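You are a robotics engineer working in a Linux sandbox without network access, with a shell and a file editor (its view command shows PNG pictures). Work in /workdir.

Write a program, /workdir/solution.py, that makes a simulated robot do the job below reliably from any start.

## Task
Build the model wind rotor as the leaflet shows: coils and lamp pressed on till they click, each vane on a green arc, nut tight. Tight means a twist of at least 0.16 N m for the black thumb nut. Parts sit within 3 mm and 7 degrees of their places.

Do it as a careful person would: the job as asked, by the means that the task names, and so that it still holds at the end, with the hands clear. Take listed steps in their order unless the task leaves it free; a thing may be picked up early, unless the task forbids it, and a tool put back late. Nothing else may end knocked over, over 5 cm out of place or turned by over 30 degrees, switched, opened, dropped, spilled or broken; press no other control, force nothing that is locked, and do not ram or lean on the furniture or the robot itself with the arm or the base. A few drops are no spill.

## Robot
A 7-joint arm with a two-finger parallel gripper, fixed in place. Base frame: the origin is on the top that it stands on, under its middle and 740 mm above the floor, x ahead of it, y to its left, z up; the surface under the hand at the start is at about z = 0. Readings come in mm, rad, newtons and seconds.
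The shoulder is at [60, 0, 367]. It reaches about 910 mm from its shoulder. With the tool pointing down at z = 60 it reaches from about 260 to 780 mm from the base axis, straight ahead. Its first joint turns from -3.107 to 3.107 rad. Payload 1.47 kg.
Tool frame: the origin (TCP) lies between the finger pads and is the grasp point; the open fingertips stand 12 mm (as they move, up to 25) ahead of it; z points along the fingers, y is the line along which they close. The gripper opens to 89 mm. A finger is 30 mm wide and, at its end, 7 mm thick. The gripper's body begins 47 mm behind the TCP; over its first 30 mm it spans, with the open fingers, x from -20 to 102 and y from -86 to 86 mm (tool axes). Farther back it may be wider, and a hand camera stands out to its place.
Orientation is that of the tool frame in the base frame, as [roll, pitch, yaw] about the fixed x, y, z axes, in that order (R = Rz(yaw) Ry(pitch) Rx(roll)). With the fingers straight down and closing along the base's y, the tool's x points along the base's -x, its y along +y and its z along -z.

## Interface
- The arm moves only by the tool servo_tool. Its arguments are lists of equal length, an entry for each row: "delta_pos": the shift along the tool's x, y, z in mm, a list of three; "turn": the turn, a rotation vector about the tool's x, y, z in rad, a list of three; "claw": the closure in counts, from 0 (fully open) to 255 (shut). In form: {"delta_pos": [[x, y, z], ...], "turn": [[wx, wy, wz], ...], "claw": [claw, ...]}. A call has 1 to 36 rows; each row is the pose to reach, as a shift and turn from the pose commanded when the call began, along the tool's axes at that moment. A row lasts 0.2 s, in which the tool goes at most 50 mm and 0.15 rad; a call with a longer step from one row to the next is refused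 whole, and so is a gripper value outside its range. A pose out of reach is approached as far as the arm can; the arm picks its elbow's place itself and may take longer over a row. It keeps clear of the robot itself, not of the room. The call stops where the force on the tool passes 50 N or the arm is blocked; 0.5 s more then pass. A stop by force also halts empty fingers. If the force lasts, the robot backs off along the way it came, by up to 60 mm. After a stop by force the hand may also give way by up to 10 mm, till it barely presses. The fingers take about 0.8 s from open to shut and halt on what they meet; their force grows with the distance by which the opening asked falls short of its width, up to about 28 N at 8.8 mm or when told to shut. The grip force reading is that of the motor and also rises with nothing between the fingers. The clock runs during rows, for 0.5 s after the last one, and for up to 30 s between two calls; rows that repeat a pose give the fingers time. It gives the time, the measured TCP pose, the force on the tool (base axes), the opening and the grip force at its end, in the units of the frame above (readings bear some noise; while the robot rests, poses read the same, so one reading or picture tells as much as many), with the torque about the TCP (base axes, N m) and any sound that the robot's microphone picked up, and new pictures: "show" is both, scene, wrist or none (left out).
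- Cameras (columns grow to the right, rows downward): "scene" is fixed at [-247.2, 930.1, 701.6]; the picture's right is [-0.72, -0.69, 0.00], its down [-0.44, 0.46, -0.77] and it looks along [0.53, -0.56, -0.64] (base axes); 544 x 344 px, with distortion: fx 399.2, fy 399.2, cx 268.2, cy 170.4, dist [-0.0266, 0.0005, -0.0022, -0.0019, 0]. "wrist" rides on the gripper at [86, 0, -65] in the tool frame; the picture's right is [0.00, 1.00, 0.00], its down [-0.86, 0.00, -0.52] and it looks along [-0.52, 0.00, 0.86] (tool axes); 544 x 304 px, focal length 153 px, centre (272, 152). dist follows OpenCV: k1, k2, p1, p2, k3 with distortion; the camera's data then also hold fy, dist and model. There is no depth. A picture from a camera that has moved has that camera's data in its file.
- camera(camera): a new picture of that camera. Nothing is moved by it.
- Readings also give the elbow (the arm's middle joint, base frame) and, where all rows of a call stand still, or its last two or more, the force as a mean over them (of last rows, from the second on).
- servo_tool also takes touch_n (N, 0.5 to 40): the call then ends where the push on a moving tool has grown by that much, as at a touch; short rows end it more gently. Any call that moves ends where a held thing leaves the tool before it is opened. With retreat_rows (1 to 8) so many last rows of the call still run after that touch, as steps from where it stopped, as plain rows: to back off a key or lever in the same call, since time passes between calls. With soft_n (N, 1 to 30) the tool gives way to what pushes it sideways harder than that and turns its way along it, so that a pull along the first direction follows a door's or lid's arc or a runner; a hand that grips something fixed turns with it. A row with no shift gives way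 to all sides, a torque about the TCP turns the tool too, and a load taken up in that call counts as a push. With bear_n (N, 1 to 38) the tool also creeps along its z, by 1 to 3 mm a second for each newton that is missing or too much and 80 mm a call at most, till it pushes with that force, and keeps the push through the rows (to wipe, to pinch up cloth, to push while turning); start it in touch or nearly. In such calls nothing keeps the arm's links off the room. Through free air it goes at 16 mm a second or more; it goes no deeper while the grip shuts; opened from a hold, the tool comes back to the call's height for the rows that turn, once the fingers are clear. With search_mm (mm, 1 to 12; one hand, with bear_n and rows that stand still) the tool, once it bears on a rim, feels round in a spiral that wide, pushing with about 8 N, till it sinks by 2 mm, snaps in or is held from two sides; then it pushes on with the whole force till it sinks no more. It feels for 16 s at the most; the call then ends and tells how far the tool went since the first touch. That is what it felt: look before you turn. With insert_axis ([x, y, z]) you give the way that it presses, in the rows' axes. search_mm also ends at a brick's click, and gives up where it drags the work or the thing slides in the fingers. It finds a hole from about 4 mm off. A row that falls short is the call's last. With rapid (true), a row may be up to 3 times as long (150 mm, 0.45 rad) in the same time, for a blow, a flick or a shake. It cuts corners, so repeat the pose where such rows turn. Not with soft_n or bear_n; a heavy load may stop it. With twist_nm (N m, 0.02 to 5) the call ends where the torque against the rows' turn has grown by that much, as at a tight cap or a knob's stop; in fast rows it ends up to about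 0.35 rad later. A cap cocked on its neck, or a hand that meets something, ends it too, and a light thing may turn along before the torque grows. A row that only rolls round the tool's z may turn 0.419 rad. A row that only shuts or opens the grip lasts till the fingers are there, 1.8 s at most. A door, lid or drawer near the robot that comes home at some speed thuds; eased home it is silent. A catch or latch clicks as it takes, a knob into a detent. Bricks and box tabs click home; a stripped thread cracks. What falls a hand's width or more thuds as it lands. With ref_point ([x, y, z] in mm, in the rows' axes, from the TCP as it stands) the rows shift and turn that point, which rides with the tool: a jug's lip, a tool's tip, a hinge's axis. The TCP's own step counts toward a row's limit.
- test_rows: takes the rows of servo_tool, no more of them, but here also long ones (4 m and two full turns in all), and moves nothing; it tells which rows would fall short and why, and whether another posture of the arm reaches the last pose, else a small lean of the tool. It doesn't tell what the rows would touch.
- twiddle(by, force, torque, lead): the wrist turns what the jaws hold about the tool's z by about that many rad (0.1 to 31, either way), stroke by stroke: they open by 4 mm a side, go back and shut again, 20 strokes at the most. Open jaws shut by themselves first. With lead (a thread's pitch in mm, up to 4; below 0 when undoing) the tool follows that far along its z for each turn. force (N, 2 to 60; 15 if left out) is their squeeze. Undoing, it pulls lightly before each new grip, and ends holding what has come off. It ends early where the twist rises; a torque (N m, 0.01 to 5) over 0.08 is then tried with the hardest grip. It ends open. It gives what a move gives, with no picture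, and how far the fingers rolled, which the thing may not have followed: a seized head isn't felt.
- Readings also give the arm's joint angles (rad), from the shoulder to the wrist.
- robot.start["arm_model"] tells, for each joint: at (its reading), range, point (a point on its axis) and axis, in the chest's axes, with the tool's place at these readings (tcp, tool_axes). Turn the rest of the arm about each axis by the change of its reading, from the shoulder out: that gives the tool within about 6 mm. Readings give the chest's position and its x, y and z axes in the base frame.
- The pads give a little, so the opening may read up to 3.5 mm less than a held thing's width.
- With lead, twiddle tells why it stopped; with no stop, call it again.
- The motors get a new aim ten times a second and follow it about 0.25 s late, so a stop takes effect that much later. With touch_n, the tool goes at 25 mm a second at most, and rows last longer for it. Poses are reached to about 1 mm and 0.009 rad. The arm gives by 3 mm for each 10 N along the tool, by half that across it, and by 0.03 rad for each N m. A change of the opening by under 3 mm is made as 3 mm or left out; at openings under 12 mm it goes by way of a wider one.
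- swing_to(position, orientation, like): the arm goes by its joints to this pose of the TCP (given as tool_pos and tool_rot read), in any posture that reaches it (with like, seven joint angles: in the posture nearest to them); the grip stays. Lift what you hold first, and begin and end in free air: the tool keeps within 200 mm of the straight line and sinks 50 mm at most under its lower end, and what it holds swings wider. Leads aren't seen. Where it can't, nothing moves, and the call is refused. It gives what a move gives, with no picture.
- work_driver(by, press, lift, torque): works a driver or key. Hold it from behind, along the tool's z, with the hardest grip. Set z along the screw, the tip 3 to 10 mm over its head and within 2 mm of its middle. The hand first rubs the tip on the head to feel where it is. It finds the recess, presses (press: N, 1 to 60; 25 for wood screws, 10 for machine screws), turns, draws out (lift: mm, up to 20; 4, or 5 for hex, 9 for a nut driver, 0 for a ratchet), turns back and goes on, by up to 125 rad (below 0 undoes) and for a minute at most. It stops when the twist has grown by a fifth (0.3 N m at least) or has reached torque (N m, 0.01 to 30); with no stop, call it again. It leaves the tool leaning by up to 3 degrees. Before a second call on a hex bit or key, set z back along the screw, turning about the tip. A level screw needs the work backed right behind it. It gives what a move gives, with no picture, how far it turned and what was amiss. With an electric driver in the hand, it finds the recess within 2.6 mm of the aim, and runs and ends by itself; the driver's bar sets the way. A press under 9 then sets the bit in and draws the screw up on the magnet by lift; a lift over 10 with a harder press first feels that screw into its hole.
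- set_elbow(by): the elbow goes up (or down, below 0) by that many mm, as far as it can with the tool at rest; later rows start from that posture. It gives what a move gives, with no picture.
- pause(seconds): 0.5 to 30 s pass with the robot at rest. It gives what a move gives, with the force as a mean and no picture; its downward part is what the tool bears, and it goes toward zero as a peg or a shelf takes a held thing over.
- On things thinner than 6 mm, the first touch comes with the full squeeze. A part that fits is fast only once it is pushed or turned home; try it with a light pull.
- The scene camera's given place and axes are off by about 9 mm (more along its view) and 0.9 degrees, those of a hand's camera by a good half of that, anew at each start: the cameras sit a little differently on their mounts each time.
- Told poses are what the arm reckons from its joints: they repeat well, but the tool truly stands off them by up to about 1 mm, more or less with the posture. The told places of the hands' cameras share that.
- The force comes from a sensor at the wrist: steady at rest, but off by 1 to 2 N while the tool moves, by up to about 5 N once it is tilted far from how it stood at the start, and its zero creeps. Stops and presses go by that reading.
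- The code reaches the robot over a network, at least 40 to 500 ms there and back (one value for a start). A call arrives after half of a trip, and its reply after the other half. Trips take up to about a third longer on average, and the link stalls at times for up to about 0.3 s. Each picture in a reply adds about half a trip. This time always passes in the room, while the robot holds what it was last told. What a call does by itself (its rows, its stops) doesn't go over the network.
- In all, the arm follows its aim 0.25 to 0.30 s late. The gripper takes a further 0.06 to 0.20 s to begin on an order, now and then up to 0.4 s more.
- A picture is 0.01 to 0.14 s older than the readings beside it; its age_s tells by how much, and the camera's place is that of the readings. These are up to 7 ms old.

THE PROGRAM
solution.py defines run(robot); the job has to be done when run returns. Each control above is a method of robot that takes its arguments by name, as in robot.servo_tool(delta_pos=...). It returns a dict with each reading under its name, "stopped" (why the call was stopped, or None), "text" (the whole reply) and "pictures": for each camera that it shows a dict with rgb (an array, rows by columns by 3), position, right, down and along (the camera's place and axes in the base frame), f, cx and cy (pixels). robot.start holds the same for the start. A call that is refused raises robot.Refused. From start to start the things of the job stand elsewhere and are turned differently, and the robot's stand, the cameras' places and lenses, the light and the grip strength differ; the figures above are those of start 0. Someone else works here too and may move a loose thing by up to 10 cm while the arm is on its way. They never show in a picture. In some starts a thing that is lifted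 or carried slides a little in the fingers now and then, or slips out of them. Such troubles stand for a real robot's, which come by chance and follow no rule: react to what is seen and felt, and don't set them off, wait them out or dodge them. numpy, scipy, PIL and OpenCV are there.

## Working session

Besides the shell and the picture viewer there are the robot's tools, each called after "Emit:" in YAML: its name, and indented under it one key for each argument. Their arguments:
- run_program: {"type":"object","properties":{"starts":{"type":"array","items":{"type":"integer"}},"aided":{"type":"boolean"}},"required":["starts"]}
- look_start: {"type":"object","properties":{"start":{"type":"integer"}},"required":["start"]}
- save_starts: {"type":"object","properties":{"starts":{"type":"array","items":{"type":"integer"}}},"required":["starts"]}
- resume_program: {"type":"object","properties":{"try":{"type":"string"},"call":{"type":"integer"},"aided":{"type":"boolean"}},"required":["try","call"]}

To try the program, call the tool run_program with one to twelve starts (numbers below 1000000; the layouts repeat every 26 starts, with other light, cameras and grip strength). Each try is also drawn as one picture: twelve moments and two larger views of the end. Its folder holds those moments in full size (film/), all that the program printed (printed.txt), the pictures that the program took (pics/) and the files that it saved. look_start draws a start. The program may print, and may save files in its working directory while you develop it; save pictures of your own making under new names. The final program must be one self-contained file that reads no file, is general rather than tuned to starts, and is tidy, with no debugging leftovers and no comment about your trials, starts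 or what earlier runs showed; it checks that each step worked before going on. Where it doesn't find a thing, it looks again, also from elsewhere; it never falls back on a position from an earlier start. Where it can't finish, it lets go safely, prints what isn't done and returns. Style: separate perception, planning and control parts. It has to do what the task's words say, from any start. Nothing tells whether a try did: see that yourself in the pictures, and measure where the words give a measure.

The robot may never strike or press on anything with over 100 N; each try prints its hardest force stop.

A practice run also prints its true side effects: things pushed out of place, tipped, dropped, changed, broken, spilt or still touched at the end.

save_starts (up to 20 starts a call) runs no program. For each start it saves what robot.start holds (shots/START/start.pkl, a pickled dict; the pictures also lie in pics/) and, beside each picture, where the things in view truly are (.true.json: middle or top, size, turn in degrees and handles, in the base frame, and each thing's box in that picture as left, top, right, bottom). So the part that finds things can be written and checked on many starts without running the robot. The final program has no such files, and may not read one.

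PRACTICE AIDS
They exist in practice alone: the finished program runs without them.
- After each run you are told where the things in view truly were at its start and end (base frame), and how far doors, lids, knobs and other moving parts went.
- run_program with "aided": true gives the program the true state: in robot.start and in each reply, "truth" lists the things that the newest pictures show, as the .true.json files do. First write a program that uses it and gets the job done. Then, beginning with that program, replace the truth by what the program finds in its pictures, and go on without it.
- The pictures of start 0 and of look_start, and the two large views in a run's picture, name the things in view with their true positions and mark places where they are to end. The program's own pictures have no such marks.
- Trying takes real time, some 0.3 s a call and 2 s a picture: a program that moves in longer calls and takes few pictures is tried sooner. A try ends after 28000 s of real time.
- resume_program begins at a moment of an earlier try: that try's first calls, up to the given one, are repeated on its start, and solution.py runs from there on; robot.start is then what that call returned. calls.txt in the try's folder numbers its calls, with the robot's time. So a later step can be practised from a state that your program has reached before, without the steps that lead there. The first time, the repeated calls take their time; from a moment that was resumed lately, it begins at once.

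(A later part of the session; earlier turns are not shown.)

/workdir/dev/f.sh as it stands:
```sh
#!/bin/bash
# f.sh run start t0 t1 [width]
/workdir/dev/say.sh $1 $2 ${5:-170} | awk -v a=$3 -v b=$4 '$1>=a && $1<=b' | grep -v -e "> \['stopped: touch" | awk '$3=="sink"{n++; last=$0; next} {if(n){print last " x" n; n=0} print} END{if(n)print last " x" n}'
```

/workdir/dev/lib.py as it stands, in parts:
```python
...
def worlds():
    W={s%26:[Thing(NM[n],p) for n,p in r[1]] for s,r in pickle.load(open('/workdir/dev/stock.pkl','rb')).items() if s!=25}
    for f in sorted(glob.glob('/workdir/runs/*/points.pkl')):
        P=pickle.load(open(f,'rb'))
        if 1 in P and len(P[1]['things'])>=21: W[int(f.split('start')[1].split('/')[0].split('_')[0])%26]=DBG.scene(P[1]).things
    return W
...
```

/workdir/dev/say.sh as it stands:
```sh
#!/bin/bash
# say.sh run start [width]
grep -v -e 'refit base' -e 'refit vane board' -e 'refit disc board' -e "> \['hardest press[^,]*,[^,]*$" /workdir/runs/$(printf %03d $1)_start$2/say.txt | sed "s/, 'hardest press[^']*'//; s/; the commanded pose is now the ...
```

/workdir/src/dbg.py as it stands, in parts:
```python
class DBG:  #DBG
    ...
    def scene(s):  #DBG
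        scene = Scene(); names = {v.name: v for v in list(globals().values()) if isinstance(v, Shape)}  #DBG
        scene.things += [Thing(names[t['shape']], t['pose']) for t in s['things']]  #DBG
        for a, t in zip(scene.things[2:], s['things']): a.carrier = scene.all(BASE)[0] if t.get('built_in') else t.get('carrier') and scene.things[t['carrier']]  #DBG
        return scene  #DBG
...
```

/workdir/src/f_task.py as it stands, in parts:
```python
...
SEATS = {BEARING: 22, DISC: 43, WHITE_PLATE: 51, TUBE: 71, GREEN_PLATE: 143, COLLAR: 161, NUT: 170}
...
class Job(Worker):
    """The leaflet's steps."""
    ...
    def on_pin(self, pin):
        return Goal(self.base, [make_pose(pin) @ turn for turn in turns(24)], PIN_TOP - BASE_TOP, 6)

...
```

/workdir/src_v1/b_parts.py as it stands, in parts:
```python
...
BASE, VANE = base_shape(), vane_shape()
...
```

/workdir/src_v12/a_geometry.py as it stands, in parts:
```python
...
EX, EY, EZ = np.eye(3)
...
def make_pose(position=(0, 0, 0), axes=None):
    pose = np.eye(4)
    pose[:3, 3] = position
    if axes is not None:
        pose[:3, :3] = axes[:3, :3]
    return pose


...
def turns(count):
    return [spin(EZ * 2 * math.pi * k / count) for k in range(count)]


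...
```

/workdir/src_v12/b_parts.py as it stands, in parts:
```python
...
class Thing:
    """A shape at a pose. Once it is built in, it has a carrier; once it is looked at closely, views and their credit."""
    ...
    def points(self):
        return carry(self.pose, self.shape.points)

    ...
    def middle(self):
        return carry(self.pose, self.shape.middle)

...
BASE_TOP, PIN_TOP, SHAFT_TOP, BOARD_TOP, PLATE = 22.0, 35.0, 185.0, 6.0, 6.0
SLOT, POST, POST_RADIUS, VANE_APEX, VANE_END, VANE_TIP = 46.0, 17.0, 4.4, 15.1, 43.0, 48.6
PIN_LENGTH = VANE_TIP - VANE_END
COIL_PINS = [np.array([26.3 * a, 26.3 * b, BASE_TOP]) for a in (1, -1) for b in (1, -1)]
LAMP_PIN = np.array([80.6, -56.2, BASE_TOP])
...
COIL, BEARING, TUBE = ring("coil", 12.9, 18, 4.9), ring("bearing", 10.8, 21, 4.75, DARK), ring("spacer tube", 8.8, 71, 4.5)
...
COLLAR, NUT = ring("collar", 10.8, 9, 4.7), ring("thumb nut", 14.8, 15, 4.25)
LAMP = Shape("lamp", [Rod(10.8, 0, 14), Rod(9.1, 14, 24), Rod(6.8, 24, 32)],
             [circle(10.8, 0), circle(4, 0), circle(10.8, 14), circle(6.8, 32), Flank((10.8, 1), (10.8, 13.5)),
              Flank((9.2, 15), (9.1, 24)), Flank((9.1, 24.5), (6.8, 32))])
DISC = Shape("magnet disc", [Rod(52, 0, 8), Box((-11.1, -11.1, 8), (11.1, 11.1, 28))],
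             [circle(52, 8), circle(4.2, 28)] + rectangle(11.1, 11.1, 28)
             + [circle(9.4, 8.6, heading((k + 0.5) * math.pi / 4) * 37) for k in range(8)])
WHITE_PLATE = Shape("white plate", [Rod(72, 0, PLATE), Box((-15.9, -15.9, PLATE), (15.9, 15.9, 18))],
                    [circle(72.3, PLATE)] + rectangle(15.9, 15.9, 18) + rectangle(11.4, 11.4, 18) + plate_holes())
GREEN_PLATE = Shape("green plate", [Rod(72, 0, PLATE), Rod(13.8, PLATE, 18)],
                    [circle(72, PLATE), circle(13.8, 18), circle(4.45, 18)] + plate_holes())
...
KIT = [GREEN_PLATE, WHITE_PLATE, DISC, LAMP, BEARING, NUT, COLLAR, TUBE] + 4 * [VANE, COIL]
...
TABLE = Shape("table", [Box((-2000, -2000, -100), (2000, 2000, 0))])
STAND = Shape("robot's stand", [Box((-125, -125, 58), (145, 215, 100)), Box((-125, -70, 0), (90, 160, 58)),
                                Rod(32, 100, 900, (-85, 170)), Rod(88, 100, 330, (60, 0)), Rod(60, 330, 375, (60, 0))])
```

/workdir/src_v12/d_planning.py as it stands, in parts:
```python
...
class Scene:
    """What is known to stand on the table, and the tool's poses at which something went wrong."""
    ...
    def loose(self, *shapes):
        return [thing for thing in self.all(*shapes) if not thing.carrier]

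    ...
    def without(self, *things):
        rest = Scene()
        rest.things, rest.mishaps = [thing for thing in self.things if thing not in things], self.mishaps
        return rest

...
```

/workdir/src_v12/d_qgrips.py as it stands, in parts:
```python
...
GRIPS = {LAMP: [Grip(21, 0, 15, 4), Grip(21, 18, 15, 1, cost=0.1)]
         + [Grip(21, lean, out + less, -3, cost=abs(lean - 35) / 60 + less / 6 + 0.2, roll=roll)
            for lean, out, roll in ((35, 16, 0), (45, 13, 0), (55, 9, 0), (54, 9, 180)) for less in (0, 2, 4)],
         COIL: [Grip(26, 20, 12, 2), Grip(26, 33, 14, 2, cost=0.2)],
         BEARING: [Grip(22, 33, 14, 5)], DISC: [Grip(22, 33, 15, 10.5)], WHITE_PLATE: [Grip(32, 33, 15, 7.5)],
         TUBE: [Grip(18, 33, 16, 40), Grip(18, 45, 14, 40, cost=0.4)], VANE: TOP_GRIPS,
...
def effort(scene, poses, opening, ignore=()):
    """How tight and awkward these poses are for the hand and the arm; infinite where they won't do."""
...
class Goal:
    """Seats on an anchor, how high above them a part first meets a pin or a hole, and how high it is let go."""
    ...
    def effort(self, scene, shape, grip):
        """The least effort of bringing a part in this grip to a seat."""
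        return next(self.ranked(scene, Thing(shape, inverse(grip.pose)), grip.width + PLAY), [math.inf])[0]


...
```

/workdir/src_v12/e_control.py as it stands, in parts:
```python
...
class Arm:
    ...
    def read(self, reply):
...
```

Emit:
run_program:
  starts: [208,209,211,213,215,216,218,222]
  aided: true

```text
start 208: the program ran to its end; ended at 2249 s after 1411 calls; force stops 0; side effects: none; picture: runs/040_start208/film.png
truly, at the start (base frame, mm): rotor base middle [327.0, 267.0, 92.0], turned -4.0 degrees; brass bearing middle [262.0, 701.0, 17.0], turned 134.0 degrees; black magnet disc middle [305.0, -91.0, 20.0], turned -87.0 degrees; white rotor plate middle [223.0, 28.0, 15.0], turned -87.0 degrees; green rotor plate middle [375.0, 35.0, 15.0], turned -87.0 degrees; spacer tube middle [398.0, -136.0, 41.0], turned 166.0 degrees; red collar middle [268.0, 659.0, 11.0], turned 167.0 degrees; rotor vane middle [329.0, 715.0, 18.0], turned 74.0 degrees; rotor vane middle [394.0, 447.0, 18.0], turned 27.0 degrees; rotor vane middle [477.0, 725.0, 15.0], turned -91.0 degrees; rotor vane middle [436.0, 601.0, 18.0], turned -94.0 degrees; copper coil middle [91.0, 649.0, 9.0], turned 85.0 degrees; copper coil middle [214.0, 672.0, 15.0], turned 37.0 degrees; copper coil middle [183.0, 566.0, 15.0], turned 12.0 degrees; copper coil middle [200.0, 505.0, 15.0], turned 90.0 degrees; yellow signal lamp middle [286.0, 479.0, 16.0], turned 86.0 degrees
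truly, at the end (base frame, mm): rotor base middle [327.0, 267.0, 92.0], turned -4.0 degrees; white rotor plate middle [327.0, 266.0, 60.0], turned 35.0 degrees; green rotor plate middle [327.0, 266.0, 151.0], turned -56.0 degrees; red collar middle [327.0, 266.0, 165.0], turned 82.0 degrees; rotor vane middle [357.0, 231.0, 100.0], turned -55.0 degrees; rotor vane middle [362.0, 296.0, 100.0], turned 35.0 degrees; rotor vane middle [292.0, 236.0, 100.0], turned 35.0 degrees; rotor vane middle [297.0, 301.0, 100.0], turned 126.0 degrees; yellow signal lamp middle [403.0, 206.0, 39.0], turned -99.0 degrees; black thumb nut middle [327.0, 267.0, 178.0], turned 62.0 degrees; disc board middle [302.0, -23.0, 13.0], turned -87.0 degrees; leaflet middle [580.0, 216.0, 133.0], turned -92.0 degrees
Setback: a part slipped out of the fingers
Setback: the vane is no longer where it was
Setback: the vane doesn't sit in its place
The rotor is built.

start 209: the program ran to its end; ended at 1947 s after 1286 calls; force stops 0; side effects: none; picture: runs/040_start209/film.png
truly, at the start (base frame, mm): rotor base middle [309.0, 13.0, 92.0], turned 60.0 degrees; brass bearing middle [265.0, 435.0, 17.0], turned -90.0 degrees; black magnet disc middle [301.0, -348.0, 20.0], turned -92.0 degrees; white rotor plate middle [230.0, -222.0, 15.0], turned -92.0 degrees; green rotor plate middle [382.0, -228.0, 15.0], turned -92.0 degrees; spacer tube middle [430.0, -333.0, 41.0], turned 69.0 degrees; red collar middle [265.0, 375.0, 11.0], turned -90.0 degrees; rotor vane middle [312.0, 499.0, 17.0], turned 165.0 degrees; rotor vane middle [418.0, 342.0, 16.0], turned -61.0 degrees; rotor vane middle [395.0, 490.0, 15.0], turned -64.0 degrees; rotor vane middle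 [272.0, 221.0, 13.0], turned -90.0 degrees; copper coil middle [39.0, 363.0, 9.0], turned 118.0 degrees; copper coil middle [207.0, 417.0, 15.0], turned -103.0 degrees; copper coil middle [178.0, 247.0, 15.0], turned 129.0 degrees; copper coil middle [81.0, 288.0, 9.0], turned -145.0 degrees; yellow signal lamp middle [381.0, 199.0, 10.0], turned 78.0 degrees
truly, at the end (base frame, mm): rotor base middle [307.0, 14.0, 92.0], turned 61.0 degrees; white rotor plate middle [308.0, 14.0, 60.0], turned -1.0 degrees; green rotor plate middle [308.0, 14.0, 151.0], turned -91.0 degrees; spacer tube middle [308.0, 14.0, 106.0], turned 129.0 degrees; red collar middle [307.0, 15.0, 165.0], turned 172.0 degrees; rotor vane middle [354.0, 19.0, 100.0], turned 179.0 degrees; rotor vane middle [304.0, 60.0, 100.0], turned -90.0 degrees; rotor vane middle [262.0, 10.0, 100.0], turned -1.0 degrees; yellow signal lamp middle [394.0, 58.0, 39.0], turned 93.0 degrees; black thumb nut middle [307.0, 14.0, 178.0], turned 163.0 degrees; leaflet middle [590.0, 77.0, 133.0], turned -89.0 degrees; vane board middle [316.0, 345.0, 7.0], turned -91.0 degrees
Setback: the fingers missed the lamp
Setback: a part slipped out of the fingers
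Setback: a part slipped out of the fingers
The rotor is built.

start 211: the program ran to its end; ended at 1547 s after 1067 calls; force stops 1, the hardest at 50 N; side effects: none; picture: runs/040_start211/film.png
truly, at the start (base frame, mm): rotor base middle [350.0, 31.0, 92.0], turned -85.0 degrees; brass bearing middle [265.0, 435.0, 17.0], turned -90.0 degrees; black magnet disc middle [312.0, -366.0, 20.0], turned -88.0 degrees; white rotor plate middle [232.0, -246.0, 15.0], turned -88.0 degrees; green rotor plate middle [384.0, -240.0, 15.0], turned -88.0 degrees; spacer tube middle [440.0, -335.0, 41.0], turned -180.0 degrees; red collar middle [281.0, 378.0, 11.0], turned 83.0 degrees; rotor vane middle [472.0, 406.0, 13.0], turned 179.0 degrees; rotor vane middle [244.0, 246.0, 18.0], turned 64.0 degrees; rotor vane middle [335.0, 478.0, 20.0], turned -171.0 degrees; rotor vane middle [349.0, 288.0, 24.0], turned -79.0 degrees; copper coil middle [50.0, 407.0, 9.0], turned -156.0 degrees; copper coil middle [184.0, 351.0, 15.0], turned 180.0 degrees; copper coil middle [181.0, 238.0, 15.0], turned -34.0 degrees; copper coil middle [31.0, 228.0, 9.0], turned 132.0 degrees; yellow signal lamp middle [243.0, 179.0, 10.0], turned 17.0 degrees
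truly, at the end (base frame, mm): rotor base middle [350.0, 31.0, 92.0], turned -85.0 degrees; white rotor plate middle [349.0, 31.0, 60.0], turned 4.0 degrees; green rotor plate middle [349.0, 31.0, 151.0], turned -86.0 degrees; spacer tube middle [350.0, 31.0, 106.0], turned -115.0 degrees; red collar middle [350.0, 30.0, 165.0], turned -3.0 degrees; rotor vane middle [304.0, 23.0, 100.0], turned -176.0 degrees; rotor vane middle [342.0, 76.0, 100.0], turned 94.0 degrees; rotor vane middle [395.0, 38.0, 100.0], turned -176.0 degrees; yellow signal lamp middle [302.0, -54.0, 39.0], turned -22.0 degrees; black thumb nut middle [350.0, 31.0, 178.0], turned 149.0 degrees; leaflet middle [585.0, 40.0, 133.0], turned -90.0 degrees; disc board middle [310.0, -298.0, 13.0], turned -88.0 degrees; vane board middle [314.0, 345.0, 7.0], turned -90.0 degrees
The rotor is built.

start 213: the program ran to its end; ended at 1995 s after 1143 calls; force stops 0; side effects: none; picture: runs/040_start213/film.png
truly, at the start (base frame, mm): rotor base middle [299.0, 40.0, 92.0], turned 94.0 degrees; brass bearing middle [215.0, 435.0, 17.0], turned -90.0 degrees; black magnet disc middle [234.0, -343.0, 20.0], turned -93.0 degrees; white rotor plate middle [166.0, -216.0, 15.0], turned -93.0 degrees; green rotor plate middle [318.0, -225.0, 15.0], turned -93.0 degrees; spacer tube middle [378.0, -327.0, 41.0], turned -79.0 degrees; red collar middle [213.0, 375.0, 11.0], turned -91.0 degrees; rotor vane middle [255.0, 358.0, 16.0], turned 19.0 degrees; rotor vane middle [386.0, 346.0, 18.0], turned -93.0 degrees; rotor vane middle [235.0, 486.0, 19.0], turned -159.0 degrees; rotor vane middle [406.0, 253.0, 19.0], turned -53.0 degrees; copper coil middle [79.0,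 371.0, 9.0], turned -132.0 degrees; copper coil middle [150.0, 356.0, 15.0], turned 158.0 degrees; copper coil middle [148.0, 300.0, 15.0], turned 78.0 degrees; copper coil middle [10.0, 247.0, 9.0], turned 146.0 degrees; yellow signal lamp middle [258.0, 234.0, 16.0], turned -20.0 degrees
truly, at the end (base frame, mm): rotor base middle [298.0, 40.0, 92.0], turned 94.0 degrees; black magnet disc middle [299.0, 41.0, 57.0], turned 49.0 degrees; white rotor plate middle [299.0, 41.0, 60.0], turned 48.0 degrees; green rotor plate middle [298.0, 41.0, 151.0], turned -42.0 degrees; spacer tube middle [299.0, 40.0, 106.0], turned 44.0 degrees; red collar middle [299.0, 40.0, 165.0], turned -96.0 degrees; rotor vane middle [272.0, 4.0, 100.0], turned -131.0 degrees; rotor vane middle [261.0, 68.0, 100.0], turned -41.0 degrees; rotor vane middle [336.0, 15.0, 100.0], turned -42.0 degrees; rotor vane middle [325.0, 79.0, 100.0], turned -132.0 degrees; copper coil middle [323.0, 68.0, 31.0], turned 121.0 degrees; copper coil middle [271.0, 65.0, 31.0], turned 84.0 degrees; yellow signal lamp middle [348.0, 124.0, 39.0], turned 99.0 degrees; black thumb nut middle [298.0, 40.0, 178.0], turned 69.0 degrees; leaflet middle [523.0, -36.0, 133.0], turned -89.0 degrees; vane board middle [265.0, 345.0, 7.0], turned -90.0 degrees
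The rotor is built.

start 215: the program ran to its end; ended at 1605 s after 928 calls; force stops 0; side effects: none; picture: runs/040_start215/film.png
truly, at the start (base frame, mm): rotor base middle [300.0, 86.0, 92.0], turned -109.0 degrees; brass bearing middle [265.0, 485.0, 17.0], turned -90.0 degrees; black magnet disc middle [273.0, -286.0, 20.0], turned -96.0 degrees; white rotor plate middle [212.0, -155.0, 15.0], turned -96.0 degrees; green rotor plate middle [363.0, -172.0, 15.0], turned -96.0 degrees; spacer tube middle [396.0, -353.0, 41.0], turned 158.0 degrees; red collar middle [265.0, 425.0, 11.0], turned -90.0 degrees; rotor vane middle [318.0, 508.0, 18.0], turned -58.0 degrees; rotor vane middle [411.0, 268.0, 13.0], turned 85.0 degrees; rotor vane middle [472.0, 533.0, 15.0], turned 53.0 degrees; rotor vane middle [274.0, 244.0, 15.0], turned -124.0 degrees; copper coil middle [209.0, 496.0, 15.0], turned 144.0 degrees; copper coil middle [121.0, 535.0, 9.0], turned 148.0 degrees; copper coil middle [200.0, 365.0, 15.0], turned 90.0 degrees; copper coil middle [67.0, 365.0, 9.0], turned -69.0 degrees; yellow signal lamp middle [441.0, 105.0, 10.0], turned 43.0 degrees
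truly, at the end (base frame, mm): rotor base middle [236.0, 68.0, 92.0], turned -113.0 degrees; brass bearing middle [265.0, 485.0, 17.0], turned -90.0 degrees; black magnet disc middle [273.0, -286.0, 20.0], turned -96.0 degrees; white rotor plate middle [212.0, -155.0, 15.0], turned -96.0 degrees; green rotor plate middle [363.0, -172.0, 15.0], turned -96.0 degrees; spacer tube middle [396.0, -353.0, 41.0], turned 158.0 degrees; red collar middle [265.0, 425.0, 11.0], turned -90.0 degrees; rotor vane middle [318.0, 508.0, 18.0], turned -58.0 degrees; rotor vane middle [411.0, 268.0, 13.0], turned 85.0 degrees; rotor vane middle [472.0, 533.0, 15.0], turned 53.0 degrees; rotor vane middle [274.0, 244.0, 15.0], turned -124.0 degrees; copper coil middle [209.0, 496.0, 15.0], turned 144.0 degrees; copper coil middle [121.0, 535.0, 9.0], turned 148.0 degrees; copper coil middle [200.0, 365.0, 15.0], turned 90.0 degrees; copper coil middle [67.0, 365.0, 9.0], turned -69.0 degrees; yellow signal lamp middle [4.0, -236.0, 10.0], turned -10.0 degrees
Setback: the views of the base don't agree
Setback: there is no way to the lamp's place
Setback: there is no way to the lamp's place
Setback: the lamp didn't get into the hand the right way
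Setback: there is no place to look from
Giving up: CAP
Traceback (most recent call last):
  File "solution.py", line 1754, in swing
    self.act("swing_to", position=place_of(pose).tolist(), orientation=angles.tolist(), like=joints.tolist())
    ~~~~~~~~^^^^^^^^^^^^^^^^^^^^^^^^^^^^^^^^^^^^^^^^^^^^^^^^^^^^^^^^^^^^^^^^^^^^^^^^^^^^^^^^^^^^^^^^^^^^^^^^^
  File "solution.py", line 1684, in act
    self.read(getattr(self.robot, control)(**arguments))
    ~~~~~~~~~^^^^^^^^^^^^^^^^^^^^^^^^^^^^^^^^^^^^^^^^^^^
  File "solution.py", line 1675, in read
    DBG.reply(reply)  #DBG
    ~~~~~~~~~^^^^^^^
  File "solution.py", line 189, in reply
    if DBG.time > 4000 or DBG.points and DBG.time > DBG.points[list(DBG.points)[-1]]['time'] + 1300: raise RuntimeError('CAP')  #DBG
                                                                                                     ^^^^^^^^^^^^^^^^^^^^^^^^^
RuntimeError: CAP
Not built in: lamp, coil, coil, coil, coil, bearing, magnet disc, white plate, spacer tube, vane, vane, vane, vane, green plate, collar, thumb nut.

start 216: the program ran to its end; ended at 1591 s after 1088 calls; force stops 0; side effects: none; picture: runs/040_start216/film.png
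truly, at the start (base frame, mm): rotor base middle [261.0, -327.0, 92.0], turned 54.0 degrees; brass bearing middle [704.0, -280.0, 17.0], turned -145.0 degrees; black magnet disc middle [-112.0, -297.0, 20.0], turned -178.0 degrees; white rotor plate middle [8.0, -216.0, 15.0], turned -178.0 degrees; green rotor plate middle [14.0, -368.0, 15.0], turned -178.0 degrees; spacer tube middle [-153.0, -424.0, 41.0], turned 44.0 degrees; red collar middle [625.0, -265.0, 11.0], turned -180.0 degrees; rotor vane middle [742.0, -376.0, 18.0], turned 98.0 degrees; rotor vane middle [428.0, -430.0, 16.0], turned 89.0 degrees; rotor vane middle [714.0, -490.0, 15.0], turned 76.0 degrees; rotor vane middle [480.0, -432.0, 28.0], turned -23.0 degrees; copper coil middle [605.0, -69.0, 9.0], turned -26.0 degrees; copper coil middle [708.0, -196.0, 15.0], turned 108.0 degrees; copper coil middle [530.0, -84.0, 9.0], turned -65.0 degrees; copper coil middle [478.0, -88.0, 9.0], turned -154.0 degrees; yellow signal lamp middle [479.0, -249.0, 16.0], turned 159.0 degrees
truly, at the end (base frame, mm): rotor base middle [261.0, -327.0, 92.0], turned 54.0 degrees; white rotor plate middle [260.0, -327.0, 60.0], turned -157.0 degrees; green rotor plate middle [260.0, -327.0, 151.0], turned -156.0 degrees; red collar middle [261.0, -327.0, 165.0], turned -127.0 degrees; rotor vane middle [300.0, -305.0, 100.0], turned -156.0 degrees; rotor vane middle [237.0, -287.0, 100.0], turned -67.0 degrees; rotor vane middle [283.0, -367.0, 100.0], turned -65.0 degrees; copper coil middle [297.0, -321.0, 31.0], turned -25.0 degrees; yellow signal lamp middle [352.0, -294.0, 39.0], turned 15.0 degrees; black thumb nut middle [261.0, -327.0, 178.0], turned 1.0 degrees; vane board middle [595.0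, -314.0, 7.0], turned -180.0 degrees
The rotor is built.

start 218: the program ran to its end; ended at 1627 s after 1037 calls; force stops 0; side effects: none; picture: runs/040_start218/film.png
truly, at the start (base frame, mm): rotor base middle [273.0, 132.0, 92.0], turned -86.0 degrees; brass bearing middle [274.0, 559.0, 17.0], turned -16.0 degrees; black magnet disc middle [287.0, -227.0, 20.0], turned -89.0 degrees; white rotor plate middle [209.0, -105.0, 15.0], turned -89.0 degrees; green rotor plate middle [361.0, -103.0, 15.0], turned -89.0 degrees; spacer tube middle [427.0, -250.0, 41.0], turned 142.0 degrees; red collar middle [263.0, 496.0, 11.0], turned 166.0 degrees; rotor vane middle [393.0, 601.0, 17.0], turned 32.0 degrees; rotor vane middle [422.0, 336.0, 18.0], turned 90.0 degrees; rotor vane middle [374.0, 433.0, 20.0], turned -150.0 degrees; rotor vane middle [353.0, 299.0, 15.0], turned -108.0 degrees; copper coil middle [227.0, 559.0, 15.0], turned -2.0 degrees; copper coil middle [96.0, 476.0, 9.0], turned -55.0 degrees; copper coil middle [204.0, 405.0, 15.0], turned -91.0 degrees; copper coil middle [62.0, 343.0, 9.0], turned -55.0 degrees; yellow signal lamp middle [235.0, 266.0, 10.0], turned -118.0 degrees
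truly, at the end (base frame, mm): rotor base middle [273.0, 132.0, 92.0], turned -86.0 degrees; white rotor plate middle [273.0, 132.0, 60.0], turned -58.0 degrees; green rotor plate middle [273.0, 132.0, 151.0], turned -59.0 degrees; red collar middle [273.0, 132.0, 165.0], turned -178.0 degrees; rotor vane middle [310.0, 161.0, 100.0], turned 33.0 degrees; rotor vane middle [245.0, 169.0, 100.0], turned -58.0 degrees; rotor vane middle [237.0, 104.0, 100.0], turned 33.0 degrees; yellow signal lamp middle [223.0, 49.0, 39.0], turned -22.0 degrees; black thumb nut middle [273.0, 132.0, 178.0], turned 142.0 degrees; leaflet middle [585.0, 140.0, 133.0], turned -90.0 degrees; disc board middle [286.0, -159.0, 13.0], turned -89.0 degrees; vane board middle [316.0, 445.0, 7.0], turned -90.0 degrees
The rotor is built.

start 222: the program ran to its end; ended at 2211 s after 1213 calls; force stops 0; side effects: none; picture: runs/040_start222/film.png
truly, at the start (base frame, mm): rotor base middle [359.0, 80.0, 92.0], turned -73.0 degrees; brass bearing middle [278.0, 514.0, 17.0], turned 168.0 degrees; black magnet disc middle [278.0, -277.0, 20.0], turned -98.0 degrees; white rotor plate middle [219.0, -145.0, 15.0], turned -98.0 degrees; green rotor plate middle [370.0, -165.0, 15.0], turned -98.0 degrees; spacer tube middle [405.0, -308.0, 41.0], turned 150.0 degrees; red collar middle [272.0, 439.0, 11.0], turned 155.0 degrees; rotor vane middle [430.0, 527.0, 20.0], turned 49.0 degrees; rotor vane middle [426.0, 235.0, 17.0], turned -2.0 degrees; rotor vane middle [357.0, 399.0, 16.0], turned -73.0 degrees; rotor vane middle [314.0, 283.0, 19.0], turned 26.0 degrees; copper coil middle [88.0, 499.0, 9.0], turned 118.0 degrees; copper coil middle [111.0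, 432.0, 9.0], turned -42.0 degrees; copper coil middle [74.0, 294.0, 9.0], turned -133.0 degrees; copper coil middle [98.0, 348.0, 9.0], turned 60.0 degrees; black thumb nut middle [437.0, 388.0, 14.0], turned -76.0 degrees
truly, at the end (base frame, mm): rotor base middle [358.0, 79.0, 92.0], turned -73.0 degrees; white rotor plate middle [358.0, 80.0, 60.0], turned -84.0 degrees; green rotor plate middle [358.0, 80.0, 151.0], turned 6.0 degrees; rotor vane middle [348.0, 125.0, 100.0], turned -84.0 degrees; rotor vane middle [403.0, 90.0, 100.0], turned -174.0 degrees; rotor vane middle [313.0, 70.0, 100.0], turned 7.0 degrees; yellow signal lamp middle [329.0, -13.0, 39.0], turned -18.0 degrees; black thumb nut middle [358.0, 79.0, 178.0], turned -22.0 degrees; leaflet middle [593.0, 120.0, 133.0], turned -91.0 degrees; disc board middle [287.0, -210.0, 13.0], turned -98.0 degrees
Setback: a part was not where it had been
Setback: the vane's pins didn't find their holes
The rotor is built.
```

```bash
cd /workdir; dev/f.sh 40 215 100 700 230 | head -50; grep -n -B6 -A3 'force on the tool\|stopped.*force' runs/040_start211/say.txt | cut -c1-260 | head -30;  grep -B6 -A3 'stopped.*force' runs/039_start13/say.txt | cut -c1-260 | head -30
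```

```text
123 #17 SETBACK the views of the base don't agree
147 #21 track base 0.11 0.78 [-61.8 -18.8 0 ] ERR[0.8 -0.4 0.5] yaw 0.2 tilt 0
201 #35 stock [3.4 -3.7 5.7 -0 -0 0 ] [('whi', [74, 10, 5]), ('mag', [43, 4, 2]), ('van', [78, 77, 66, 57]), ('lam', [57, 7, 5]), ('lam', [57, 1, 0, 0, 0, 0, 0, 0]), ('coi', [62, 59, 58, 54, 52, 8, 5, 4, 3, 3, 2, 2]), ('col', [68]
249 #39 calibrated [2.5 -3.4 5.5] [-0.3 -0.5 0 ] [77.5 80.1 77.9 75.7] [75, 17, 18, 16, 75, 75, 75, 16, 15]
288 #42 base [236.2 67.5 0 ] -112.66 0.78 ERR[0.2 -0.5 0.5] yaw 0.3 tilt 0
299 #44 inspect spacer tube -> spacer tube 0.55 [395.3 -354 41.5] [-0.1 0.1 -0 ] level ERR[-0.7 -1 0.5] tilt 0
299 #44 ===== 0 clear
299 #44 ===== 1 lamp
313 #46 inspect lamp -> lamp 0.66 [441.7 104.4 10.4] [0.5 -0.1 -0.4]  ERR[0.7 -0.6 0.4] tilt 94
322 #47 pre 0.66 ERR[0.8 -0.7 0.8] tilt 94 [0.7 0.6 -0 2.2 -1 1 2.4] cost 1.27 1.03
333 #47 gripped 20.7 [1 -0.2 -0.8] [-1 0.8 0.1]
335 #47 SETBACK there is no way to the lamp's place
342 #49 load [51, 51, 0, 0] [-0 -0 0] [0 -0 0] ERR[-0.4 -1.4 -0.4] tilt 46
342 #49 SETBACK there is no way to the lamp's place
351 #51 track vane board 0.35 0.58 [0 0.5 -0 ] 
351 #51 load [53, 53, 0, 0] [-0 -0 0] [0 -0 0] ERR[1.2 0.2 -0.3] tilt 45
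362 #52 load [45, 45, 0, 0] [-0 0 0] [0 -0 -0] ERR[-0.8 -0.2 -1 ] tilt 0
366 #52 sink -8 False [0 0.7 2.8] [-0.8 0.5 0.6] x1
383 #54 inspect lamp -> lamp 0.57 [50.6 -279.4 16 ] [0.6 0.6 -0 ] level ERR[-0.4 -0.4 -1 ] tilt 0
401 #54 pull [53.5 -284.2 60.4] [0.2 -0.3 -0.9] [0 -0 0] [-15.9 -47.4 0 ]
404 #54 pressing [0.2 -0.9 -0.1] [-0.7 1.6 5.9]
404 #54 pressing [0.2 -0.9 -0.1] [-0.7 1.6 5.9]
406 #54 pressing [-8.1 -24.1 -1.9] [-0.7 1 0 ]
408 #54 pulled [-8.2 -24.1 -7.3] [-0.7 0.7 0.1]
414 #55 row 2 (row 2: joint 1 at its end (1 is at the shoulder); short by 45.0 mm and 0.0 rad; another posture of the arm reaches the last pose) [-1.7 -0.2 0 3 0 0.4 -0.6]
414 #55 row 2 (row 2: joint 1 at its end (1 is at the shoulder); short by 90.0 mm and 0.0 rad; another posture of the arm reaches the last pose) [-1.7 -0.4 0 2.9 0 0.6 -0.6]
414 #55 UNWIND [-3.1 0.1 1.2 2.9 -0.5 0.2 -0.3] [-1.7 0 0 3 0 0.2 -0.6] 16
417 #55 unwound [-2.8 0 1 2.9 -0.4 0.3 -0.3]
418 #55 unwound [-2.8 0 1 2.8 -0.4 0.4 -0.2]
420 #55 unwound [-2.4 -0 0.6 2.7 -0.3 0.5 -0.1]
421 #55 unwound [-2.4 -0.1 0.6 2.7 -0.2 0.6 -0.1]
422 #55 unwound [-2.3 -0.1 0.5 2.6 -0.2 0.7 -0.1]
423 #55 unwound [-2.1 -0.2 0.3 2.5 -0.1 0.8 -0.1]
425 #55 unwound [-1.8 -0.2 0.1 2.5 -0.1 0.9 -0 ]
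426 #55 unwound [-1.8 -0.3 0.1 2.4 0 1 -0 ]
428 #56 inspect lamp -> lamp 0.0 [43.9 -299.6 16 ] [1.6 2.9 0 ] level ERR[-6.1 -20.6 -1 ] tilt 0
440 #59 candidates [50 -279 16]U 0.57 [50 -277 16]U 0.55 [50 -277 16]U 0.54
462 #61 inspect lamp -> lamp 0.69 [50.4 -279.3 16 ] [0.3 -0.8 0 ] level ERR[0.4 -0.3 -1 ] tilt 0
478 #61 pull [53.2 -284.2 60.4] [0.2 -0.3 -0.9] [0 -0 0] [-15.6 -47.5 0 ]
482 #61 pressing [0.6 -0.7 -0.3] [-0.6 1 5.1]
482 #61 pressing [0.6 -0.7 -0.3] [-0.6 1 5.1]
484 #61 pressing [-7.2 -24.2 -2.4] [-0.7 1 0.6]
485 #61 pulled [-7.4 -23.4 -7.4] [-0.6 1.2 0.5]
498 #62 UNWIND [-0.3 0.5 -1.6 2.5 -2.4 -0.8 2.3] [-1.6 0 0 3 0 0.2 -0 ] 16
499 #62 unwound [-0.5 0.4 -1.4 2.5 -2.1 -0.6 1.9]
501 #62 unwound [-0.6 0.3 -1.2 2.5 -1.8 -0.4 1.7]
502 #62 unwound [-0.8 0.2 -1 2.5 -1.5 -0.1 1.4]
504 #62 unwound [-0.9 0.1 -0.8 2.5 -1.2 0.1 1.1]
505 #62 unwound [-1 0 -0.8 2.4 -0.9 0.4 0.8]
507 #62 unwound [-1.3 -0.1 -0.4 2.4 -0.6 0.6 0.6]
59-435.8 #43 press [-0.7 -0.2 -1.8] [-5.6 -1.9 24.1] -0.94 6.7
60-437.2 #43 unloaded [ 0.2 0.7 -0.5] [ 0.2 0. -0.1] 6.7
61-439.2 #43 ===== 5 coil
62-452.2 #45 inspect coil -> coil 0.76 [ 31.5 227.5 9. ] [0. 0. 0.] level ERR[ 0.5 -0.5 0. ] tilt 0
63-459.9 #45 row 1, 2 (row 1: the arm would meet the robot's body; short by 38.0 mm and 0.0 rad; another posture of the arm reaches the last pose) [1.7 0.3 0. 2.5 0.1 0.9 0. ]
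64-471.2 #45 pull [ 31.5 242.5 42.8] [-0. 0. -1.] [0. 0. 0.] [-2.4 49.9 0. ]
65:472.9 #45 > ['stopped in row 6: the force on the tool passed its limit at 50 N (the readings are from after the stop); the commanded pose is now the measured one']
66-473.7 #45 pressing [ 0.2 0.9 -0.5] [-0.3 -1.2 6.9]
67-473.7 #45 pressing [ 0.2 0.9 -0.5] [-0.3 -1.2 6.9]
68-475.4 #45 pressing [-1.4 25.8 -0.6] [-0.1 -2.3 7.4]
248.7 #30 gripped 26.0 [-0.3 -0.1 -0.8] [-0.1 0.4 -0.3]
263.4 #31 load [67, 67, 0, 0] [-0. -0. 0.] [ 0. -0. -0.] ERR[-0.7 0.8 0.3] tilt 1
263.4 #31 refit base 0.37 0.67 [0.8 0.7 0. ] -0.09 ERR[0.2 1.4 0.5] yaw 0.3 tilt 0
268.8 #31 sink 4.5 True [-0.1 0.1 4.9] [-0.5 0.7 -0.5]
290.3 #33 refit base 0.82 0.83 [-0.1 -0.1 -0. ] 0.09 ERR[-0.7 0.6 0.5] yaw 0.4 tilt 0
290.3 #33 refit base 0.83 0.83 [ 0. -0. -0.] 0.0 ERR[-0.7 0.6 0.5] yaw 0.4 tilt 0
312.1 #33 > ['heard: snap', 'stopped in row 1: the force on the tool passed its limit at 50 N (the readings are from after the stop); the commanded pose is now the measured one']
312.1 #33 press [-1.3 -2. -1.4] [-0.9 -0.7 0.4] -0.84 8.1
313.0 #33 unloaded [ 0.5 1.3 -0.7] [0. 0. 0.3] 6.8
315.2 #33 ===== 3 coil
```

View /workdir/runs/040_start215/film.png

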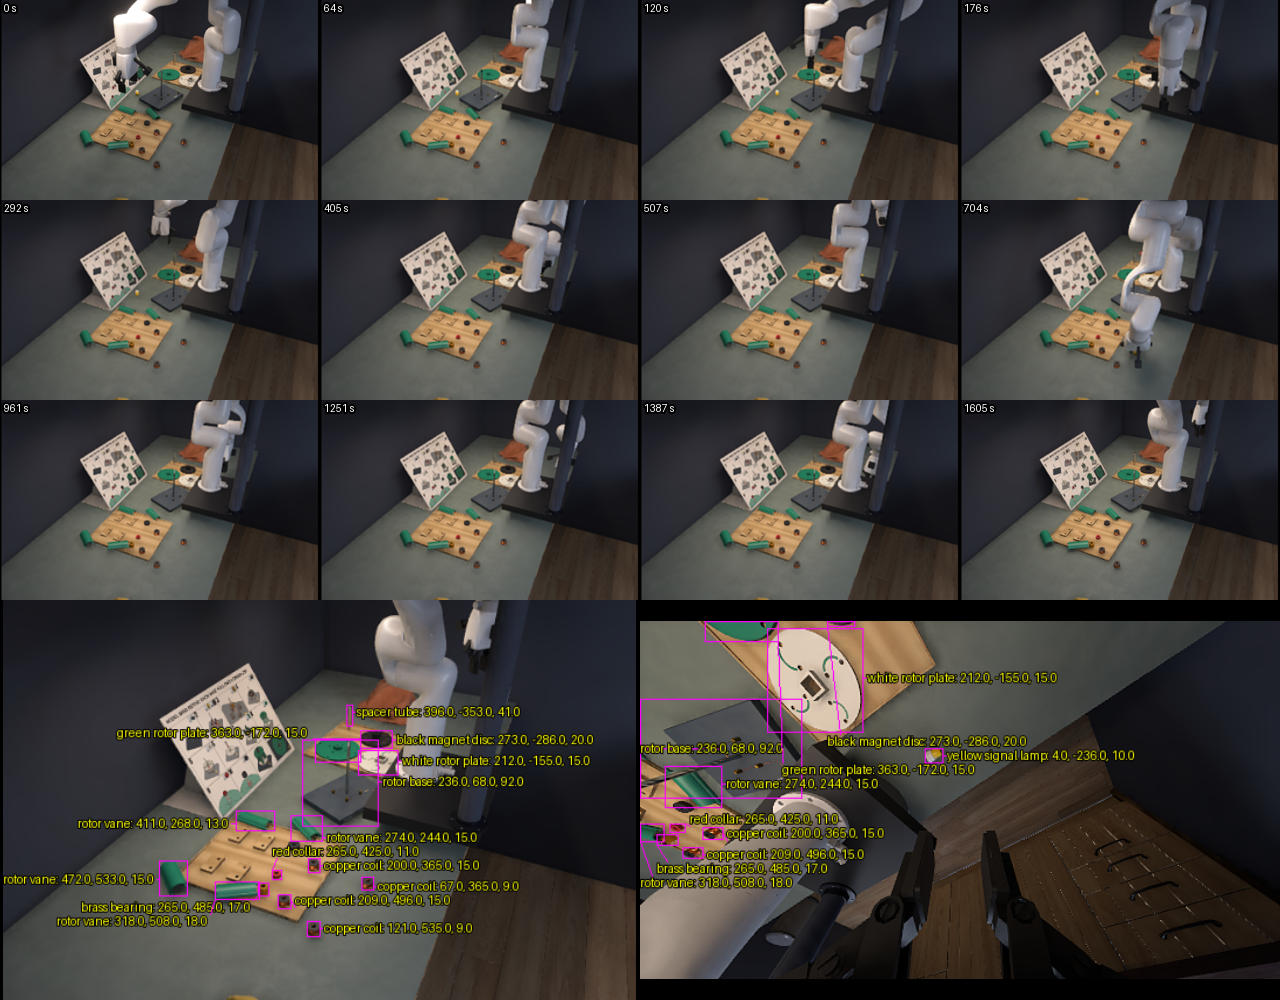

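```bash
cd /workdir && sed -n 1,60p src/d_planning.py; sed -n 205,243p src/b_parts.py; cat > dev/site.py <<'E'
exec(open('/workdir/dev/lib.py').read())
def mkjob(things):
    job=Job.__new__(Job); job.scene=Scene(); job.scene.things+=[Thing(t.shape,t.pose) for t in things if t.shape not in (TABLE,STAND)]; job.load=None; return job
def efforts(job):
    sc,base=job.scene,job.base; sc=sc.without(*sc.loose(*KIT)); out=[]
    def least(shape,goal,s=sc): return min(g.cost+goal.effort(s,shape,g) for g in GRIPS[shape])
    out.append(least(LAMP,job.on_pin(LAMP_PIN)))
    out.append(max(least(COIL,job.on_pin(p)) for p in COIL_PINS))
    for shape in BEARING,DISC,WHITE_PLATE,TUBE,GREEN_PLATE,COLLAR,NUT:
        out.append(least(shape,Goal(base,[make_pose(EZ*SEATS[shape])@t for t in turns(24)],SHAFT_TOP-SEATS[shape],15 if shape is BEARING else 0)))
    out.append(least(VANE,Goal(base,[t@make_pose((SLOT,0,51+PLATE+VANE_END)) for t in turns(12)],PIN_LENGTH)))
    return np.array(out)
if __name__=='__main__':
    W=worlds(); print('lamp coil bear disc white tube green collar nut vane')
    for k in sorted(W):
        t=time.time(); job=mkjob(W[k]); print(k,job.base.middle[:2].round(),efforts(job).round(1),'%.0fs'%(time.time()-t),flush=True)
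    job=mkjob(DBG.scene(points(40,215)[1]).things); print(215,efforts(job).round(1))
E
OMP_NUM_THREADS=1 timeout 560 python3 dev/site.py
```

```text
# ======================================================================================
# Planning: the arm's postures, free room and routes
# ======================================================================================

SHOULDER = np.array([60.0, 0.0, 367.0])
UPPER_ARM, FOREARM, WRIST = np.array([[52.5, 0, 293], [-77.5, 0, 342.5], [-76, 0, 247]])
LOWEST_JOINTS = np.array([-2.9, -1.5, -1, 0.62, -1.5, -1.55, -2.97])
HIGHEST_JOINTS = np.array([2.9, 1.9, 1, 3.23, 1.5, 2.95, 2.97])
FOLDED = 3.155  # the elbow's end stop; the arm gets a little closer still by tilting its elbow aside
ARM_RADIUS, CEILING, ROUTE_MARGIN = 50.0, 310.0, 20.0
FOREARM_BALLS = np.concatenate([[(0, 30, 0), (0, -30, 0)], np.linspace((-77.5, 0, 70), FOREARM, 8)])
HOUSING_BALLS = np.array([(0, -48, 0), (0, -45, -40), (0, -25, -90)])
WRIST_BALLS = np.array([(-76, 0, -25), (-76, 0, 10), (-38, 0, 0)])
SLABS = {VANE_BOARD: BOARD_TOP, DISC_BOARD: BOARD_TOP, BASE: BASE_TOP, DISC: 8.6, WHITE_PLATE: PLATE, GREEN_PLATE: PLATE}
SIDESTEPS = [np.zeros(3)] + [heading(k * math.pi / 4) * length for length in (35, 70) for k in range(8)]


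def arm_chain(joints):
    """The middles of balls that fill the arm from its elbow on, and the tool's pose, at these joint angles."""
    turns = [rotation(axis * angle) for axis, angle in zip((EZ, EY, EZ, EY, EZ, EY, EZ), joints)]
    upper = turns[0] @ turns[1] @ turns[2]
    fore = upper @ turns[3]
    last = fore @ turns[4] @ turns[5]
    elbow = SHOULDER + upper @ UPPER_ARM
    wrist = elbow + fore @ FOREARM
    balls = [elbow + FOREARM_BALLS @ fore.T, wrist + HOUSING_BALLS @ (fore @ turns[4]).T, wrist + WRIST_BALLS @ last.T]
    return np.concatenate(balls), make_pose(wrist + last @ WRIST, last @ turns[6] * [-1, -1, 1])


def posture(pose):
    """The joint angles, elbow up and wrist unflipped, that give the tool this pose; else None."""
    x, y, z, tcp = pose[:3].T
    roll = np.linspace(-math.pi, math.pi, 121)
    offset = np.outer(np.cos(roll), x) - np.outer(np.sin(roll), y)
    wrist = tcp - WRIST[2] * z + WRIST[0] * offset - SHOULDER
    upper, fore, span = norm(UPPER_ARM), norm(FOREARM), norm(wrist)
    swing, slope = np.arctan2(wrist[:, 1], wrist[:, 0]), np.arccos(wrist[:, 2] / span)
    at_shoulder = np.arccos(((upper ** 2 + span ** 2 - fore ** 2) / (2 * upper * span)).clip(-1, 1))
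    at_wrist = np.arccos(((fore ** 2 + span ** 2 - upper ** 2) / (2 * fore * span)).clip(-1, 1))
    lift = slope - at_shoulder - math.atan2(UPPER_ARM[0], UPPER_ARM[2])
    pitch = slope + at_wrist - math.atan2(FOREARM[0], FOREARM[2])
    along = heading(swing) * np.sin(pitch)[:, None] + np.outer(np.cos(pitch), EZ)
    side, hinge = heading(swing + math.pi / 2), np.cross(offset, z)
    twist = np.arctan2((hinge * np.cross(along, side)).sum(1), (hinge * side).sum(1))
    bend = np.arctan2((offset * along).sum(1), along @ z)
    joints = np.column_stack([swing, lift, 0 * roll, pitch - lift, twist, bend, roll])
    misfit = (along * hinge).sum(1)
    roots = np.flatnonzero(misfit[:-1] * misfit[1:] <= 0)
    if not len(roots):
        return None
    k = roots[np.abs(twist[roots]).argmin()]
    found = joints[k] + (joints[k + 1] - joints[k]) * misfit[k] / (misfit[k] - misfit[k + 1] + 1e-15)
    return found if np.all((found > LOWEST_JOINTS) & (found < HIGHEST_JOINTS)) and norm(wrist[k, :2]) > 80 else None


def tool_down(position, side, lean=0.0):
    """The tool pointing down with its camera toward the heading side, and leaning that way."""
    return flat_pose(position, side) @ spin(EY * lean) @ spin(EX * math.pi)
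                   Box((-15, s * (half + 2), tip - 58), (15, s * (half + 26), tip - 40)),
                   Box((-15, s * (half + 2), -95), (15, s * (half + 42), tip - 58))]
    return Shape("hand", solids)


WIDEST = 89  # the gripper's opening
BASE_TOP, PIN_TOP, SHAFT_TOP, BOARD_TOP, PLATE = 22.0, 35.0, 185.0, 6.0, 6.0
SLOT, POST, POST_RADIUS, VANE_APEX, VANE_END, VANE_TIP = 46.0, 17.0, 4.4, 15.1, 43.0, 48.6
PIN_LENGTH = VANE_TIP - VANE_END
COIL_PINS = [np.array([26.3 * a, 26.3 * b, BASE_TOP]) for a in (1, -1) for b in (1, -1)]
LAMP_PIN = np.array([80.6, -56.2, BASE_TOP])
HOLDERS = [np.array([x, y, 14.3]) for x in (60, -60) for y in (25, 95)]
HOLDER_SEATS = [make_pose(holder + EZ * VANE_END) @ turn for holder in HOLDERS for turn in turns(2)]

BASE, (VANE, VANE_ENDS) = base_shape(), vane_shapes()
VANE_HOLES = Shape("holes", [Box((-25, -8, -VANE_TIP), (25, 8, -VANE_END))], [circle(3.3, -VANE_END, s * POST * EX, DARK) for s in (1, -1)])
COIL, BEARING, TUBE = ring("coil", 12.9, 18, 4.9), ring("bearing", 10.8, 21, 4.75, DARK), ring("spacer tube", 8.8, 71, 4.5)
TUBE_ENDS = Shape("tube's ends", TUBE.solids, TUBE.edges[:4])
COLLAR, NUT = ring("collar", 10.8, 9, 4.7), ring("thumb nut", 14.8, 15, 4.25)
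LAMP = Shape("lamp", [Rod(10.8, 0, 14), Rod(9.1, 14, 24), Rod(6.8, 24, 32)],
             [circle(10.8, 0), circle(4, 0), circle(10.8, 14), circle(6.8, 32), Flank((10.8, 1), (10.8, 13.5)),
              Flank((9.2, 15), (9.1, 24)), Flank((9.1, 24.5), (6.8, 32))])
DISC = Shape("magnet disc", [Rod(52, 0, 8), Box((-11.1, -11.1, 8), (11.1, 11.1, 28))],
             [circle(52, 8), circle(4.2, 28)] + rectangle(11.1, 11.1, 28)
             + [circle(9.4, 8.6, heading((k + 0.5) * math.pi / 4) * 37) for k in range(8)])
WHITE_PLATE = Shape("white plate", [Rod(72, 0, PLATE), Box((-15.9, -15.9, PLATE), (15.9, 15.9, 18))],
                    [circle(72.3, PLATE)] + rectangle(15.9, 15.9, 18) + rectangle(11.4, 11.4, 18) + plate_holes())
GREEN_PLATE = Shape("green plate", [Rod(72, 0, PLATE), Rod(13.8, PLATE, 18)],
                    [circle(72, PLATE), circle(13.8, 18), circle(4.45, 18)] + plate_holes())
RIMS = {plate: Shape("rim", [Rod(plate.radius, 0, height)], [circle(plate.radius, height, cue=cue)])
        for plate, height, cue in ((DISC, 8, DARK), (WHITE_PLATE, PLATE, LIGHT), (GREEN_PLATE, PLATE, GREEN))}
VANE_BOARD, DISC_BOARD = board_shape("vane board", HOLDERS, []), board_shape("disc board", [], [(85, 110.5)])
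LEAFLET, BACKDROP = leaflet_shapes()
FURNITURE = [VANE_BOARD, DISC_BOARD, BASE]
KIT = [GREEN_PLATE, WHITE_PLATE, DISC, LAMP, BEARING, NUT, COLLAR, TUBE] + 4 * [VANE, COIL]
ROTOR = Shape("rotor", [Rod(73, 43, 149), Rod(15, 149, SHAFT_TOP)])
TABLE = Shape("table", [Box((-2000, -2000, -100), (2000, 2000, 0))])
STAND = Shape("robot's stand", [Box((-125, -125, 58), (145, 215, 100)), Box((-125, -70, 0), (90, 160, 58)),
                                Rod(32, 100, 900, (-85, 170)), Rod(88, 100, 330, (60, 0)), Rod(60, 330, 375, (60, 0))])
lamp coil bear disc white tube green collar nut vane
0 [327. 266.] [0.2 1.1 0.1 0.1 0.1 0.1 0.  0.1 0.  0. ] 6s
1 [309.  13.] [0.2 1.1 0.1 0.1 0.1 0.1 0.1 0.1 0.  0. ] 5s
2 [357.  14.] [0.2 0.6 0.1 0.1 0.1 0.1 0.  0.1 0.  0. ] 5s
3 [350.  31.] [0.2 0.5 0.1 0.1 0.1 0.1 0.  0.1 0.  0. ] 5s
4 [ 322. -172.] [0.2 0.6 0.1 0.1 0.1 0.1 0.  0.1 0.  0. ] 6s
5 [299.  41.] [0.2 0.6 0.1 0.1 0.1 0.1 0.2 0.2 0.1 0. ] 6s
6 [401. -28.] [0.2 0.7 0.1 0.1 0.1 0.1 0.  0.1 0.  0. ] 5s
7 [236.  67.] [1.9 inf 0.1 0.1 0.1 0.1 0.5 0.5 0.7 0. ] 4s
8 [ 261. -327.] [0.2 1.  0.1 0.1 0.1 0.1 0.  0.1 0.  0. ] 5s
9 [346.  57.] [0.2 1.1 0.1 0.1 0.1 0.1 0.  0.1 0.  0. ] 5s
10 [274. 132.] [0.3 1.  0.1 0.1 0.1 0.1 0.1 0.1 0.  0. ] 4s
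11 [ 313. -180.] [0.2 1.  0.1 0.1 0.1 0.1 0.  0.1 0.  0. ] 5s
12 [346. 132.] [0.2 1.  0.1 0.1 0.1 0.1 0.  0.1 0.  0. ] 5s
13 [305.  76.] [0.2 1.  0.1 0.1 0.1 0.1 0.1 0.1 0.  0. ] 5s
14 [359.  80.] [0.2 0.5 0.1 0.1 0.1 0.1 0.  0.1 0.  0. ] 5s
15 [346. 191.] [0.2 1.  0.1 0.1 0.1 0.1 0.  0.1 0.  0. ] 6s
16 [257.  56.] [0.2 1.2 0.1 0.1 0.1 0.1 0.4 0.4 0.5 0. ] 5s
17 [374.  80.] [0.2 0.7 0.1 0.1 0.1 0.1 0.  0.1 0.  0. ] 5s
18 [338. 111.] [0.2 0.6 0.1 0.1 0.1 0.1 0.  0.1 0.  0. ] 5s
19 [ 309. -171.] [0.2 0.6 0.1 0.1 0.1 0.1 0.  0.1 0.  0. ] 5s
20 [313.  98.] [0.2 1.  0.1 0.1 0.1 0.1 0.  0.1 0.  0. ] 5s
21 [328.  56.] [0.2 1.  0.1 0.1 0.1 0.1 0.  0.1 0.  0. ] 5s
22 [333. 110.] [0.2 1.  0.1 0.1 0.1 0.1 0.  0.1 0.  0. ] 5s
23 [339.  90.] [0.2 1.  0.1 0.1 0.1 0.1 0.  0.1 0.  0. ] 5s
24 [ 337. -115.] [0.2 1.  0.1 0.1 0.1 0.1 0.  0.1 0.  0. ] 5s
25 [ 266. -157.] [0.2 1.1 0.1 0.1 0.1 0.1 0.1 0.1 0.1 0. ] 5s
215 [1.9 inf 0.1 0.1 0.1 0.1 0.5 0.5 0.7 0. ]
```

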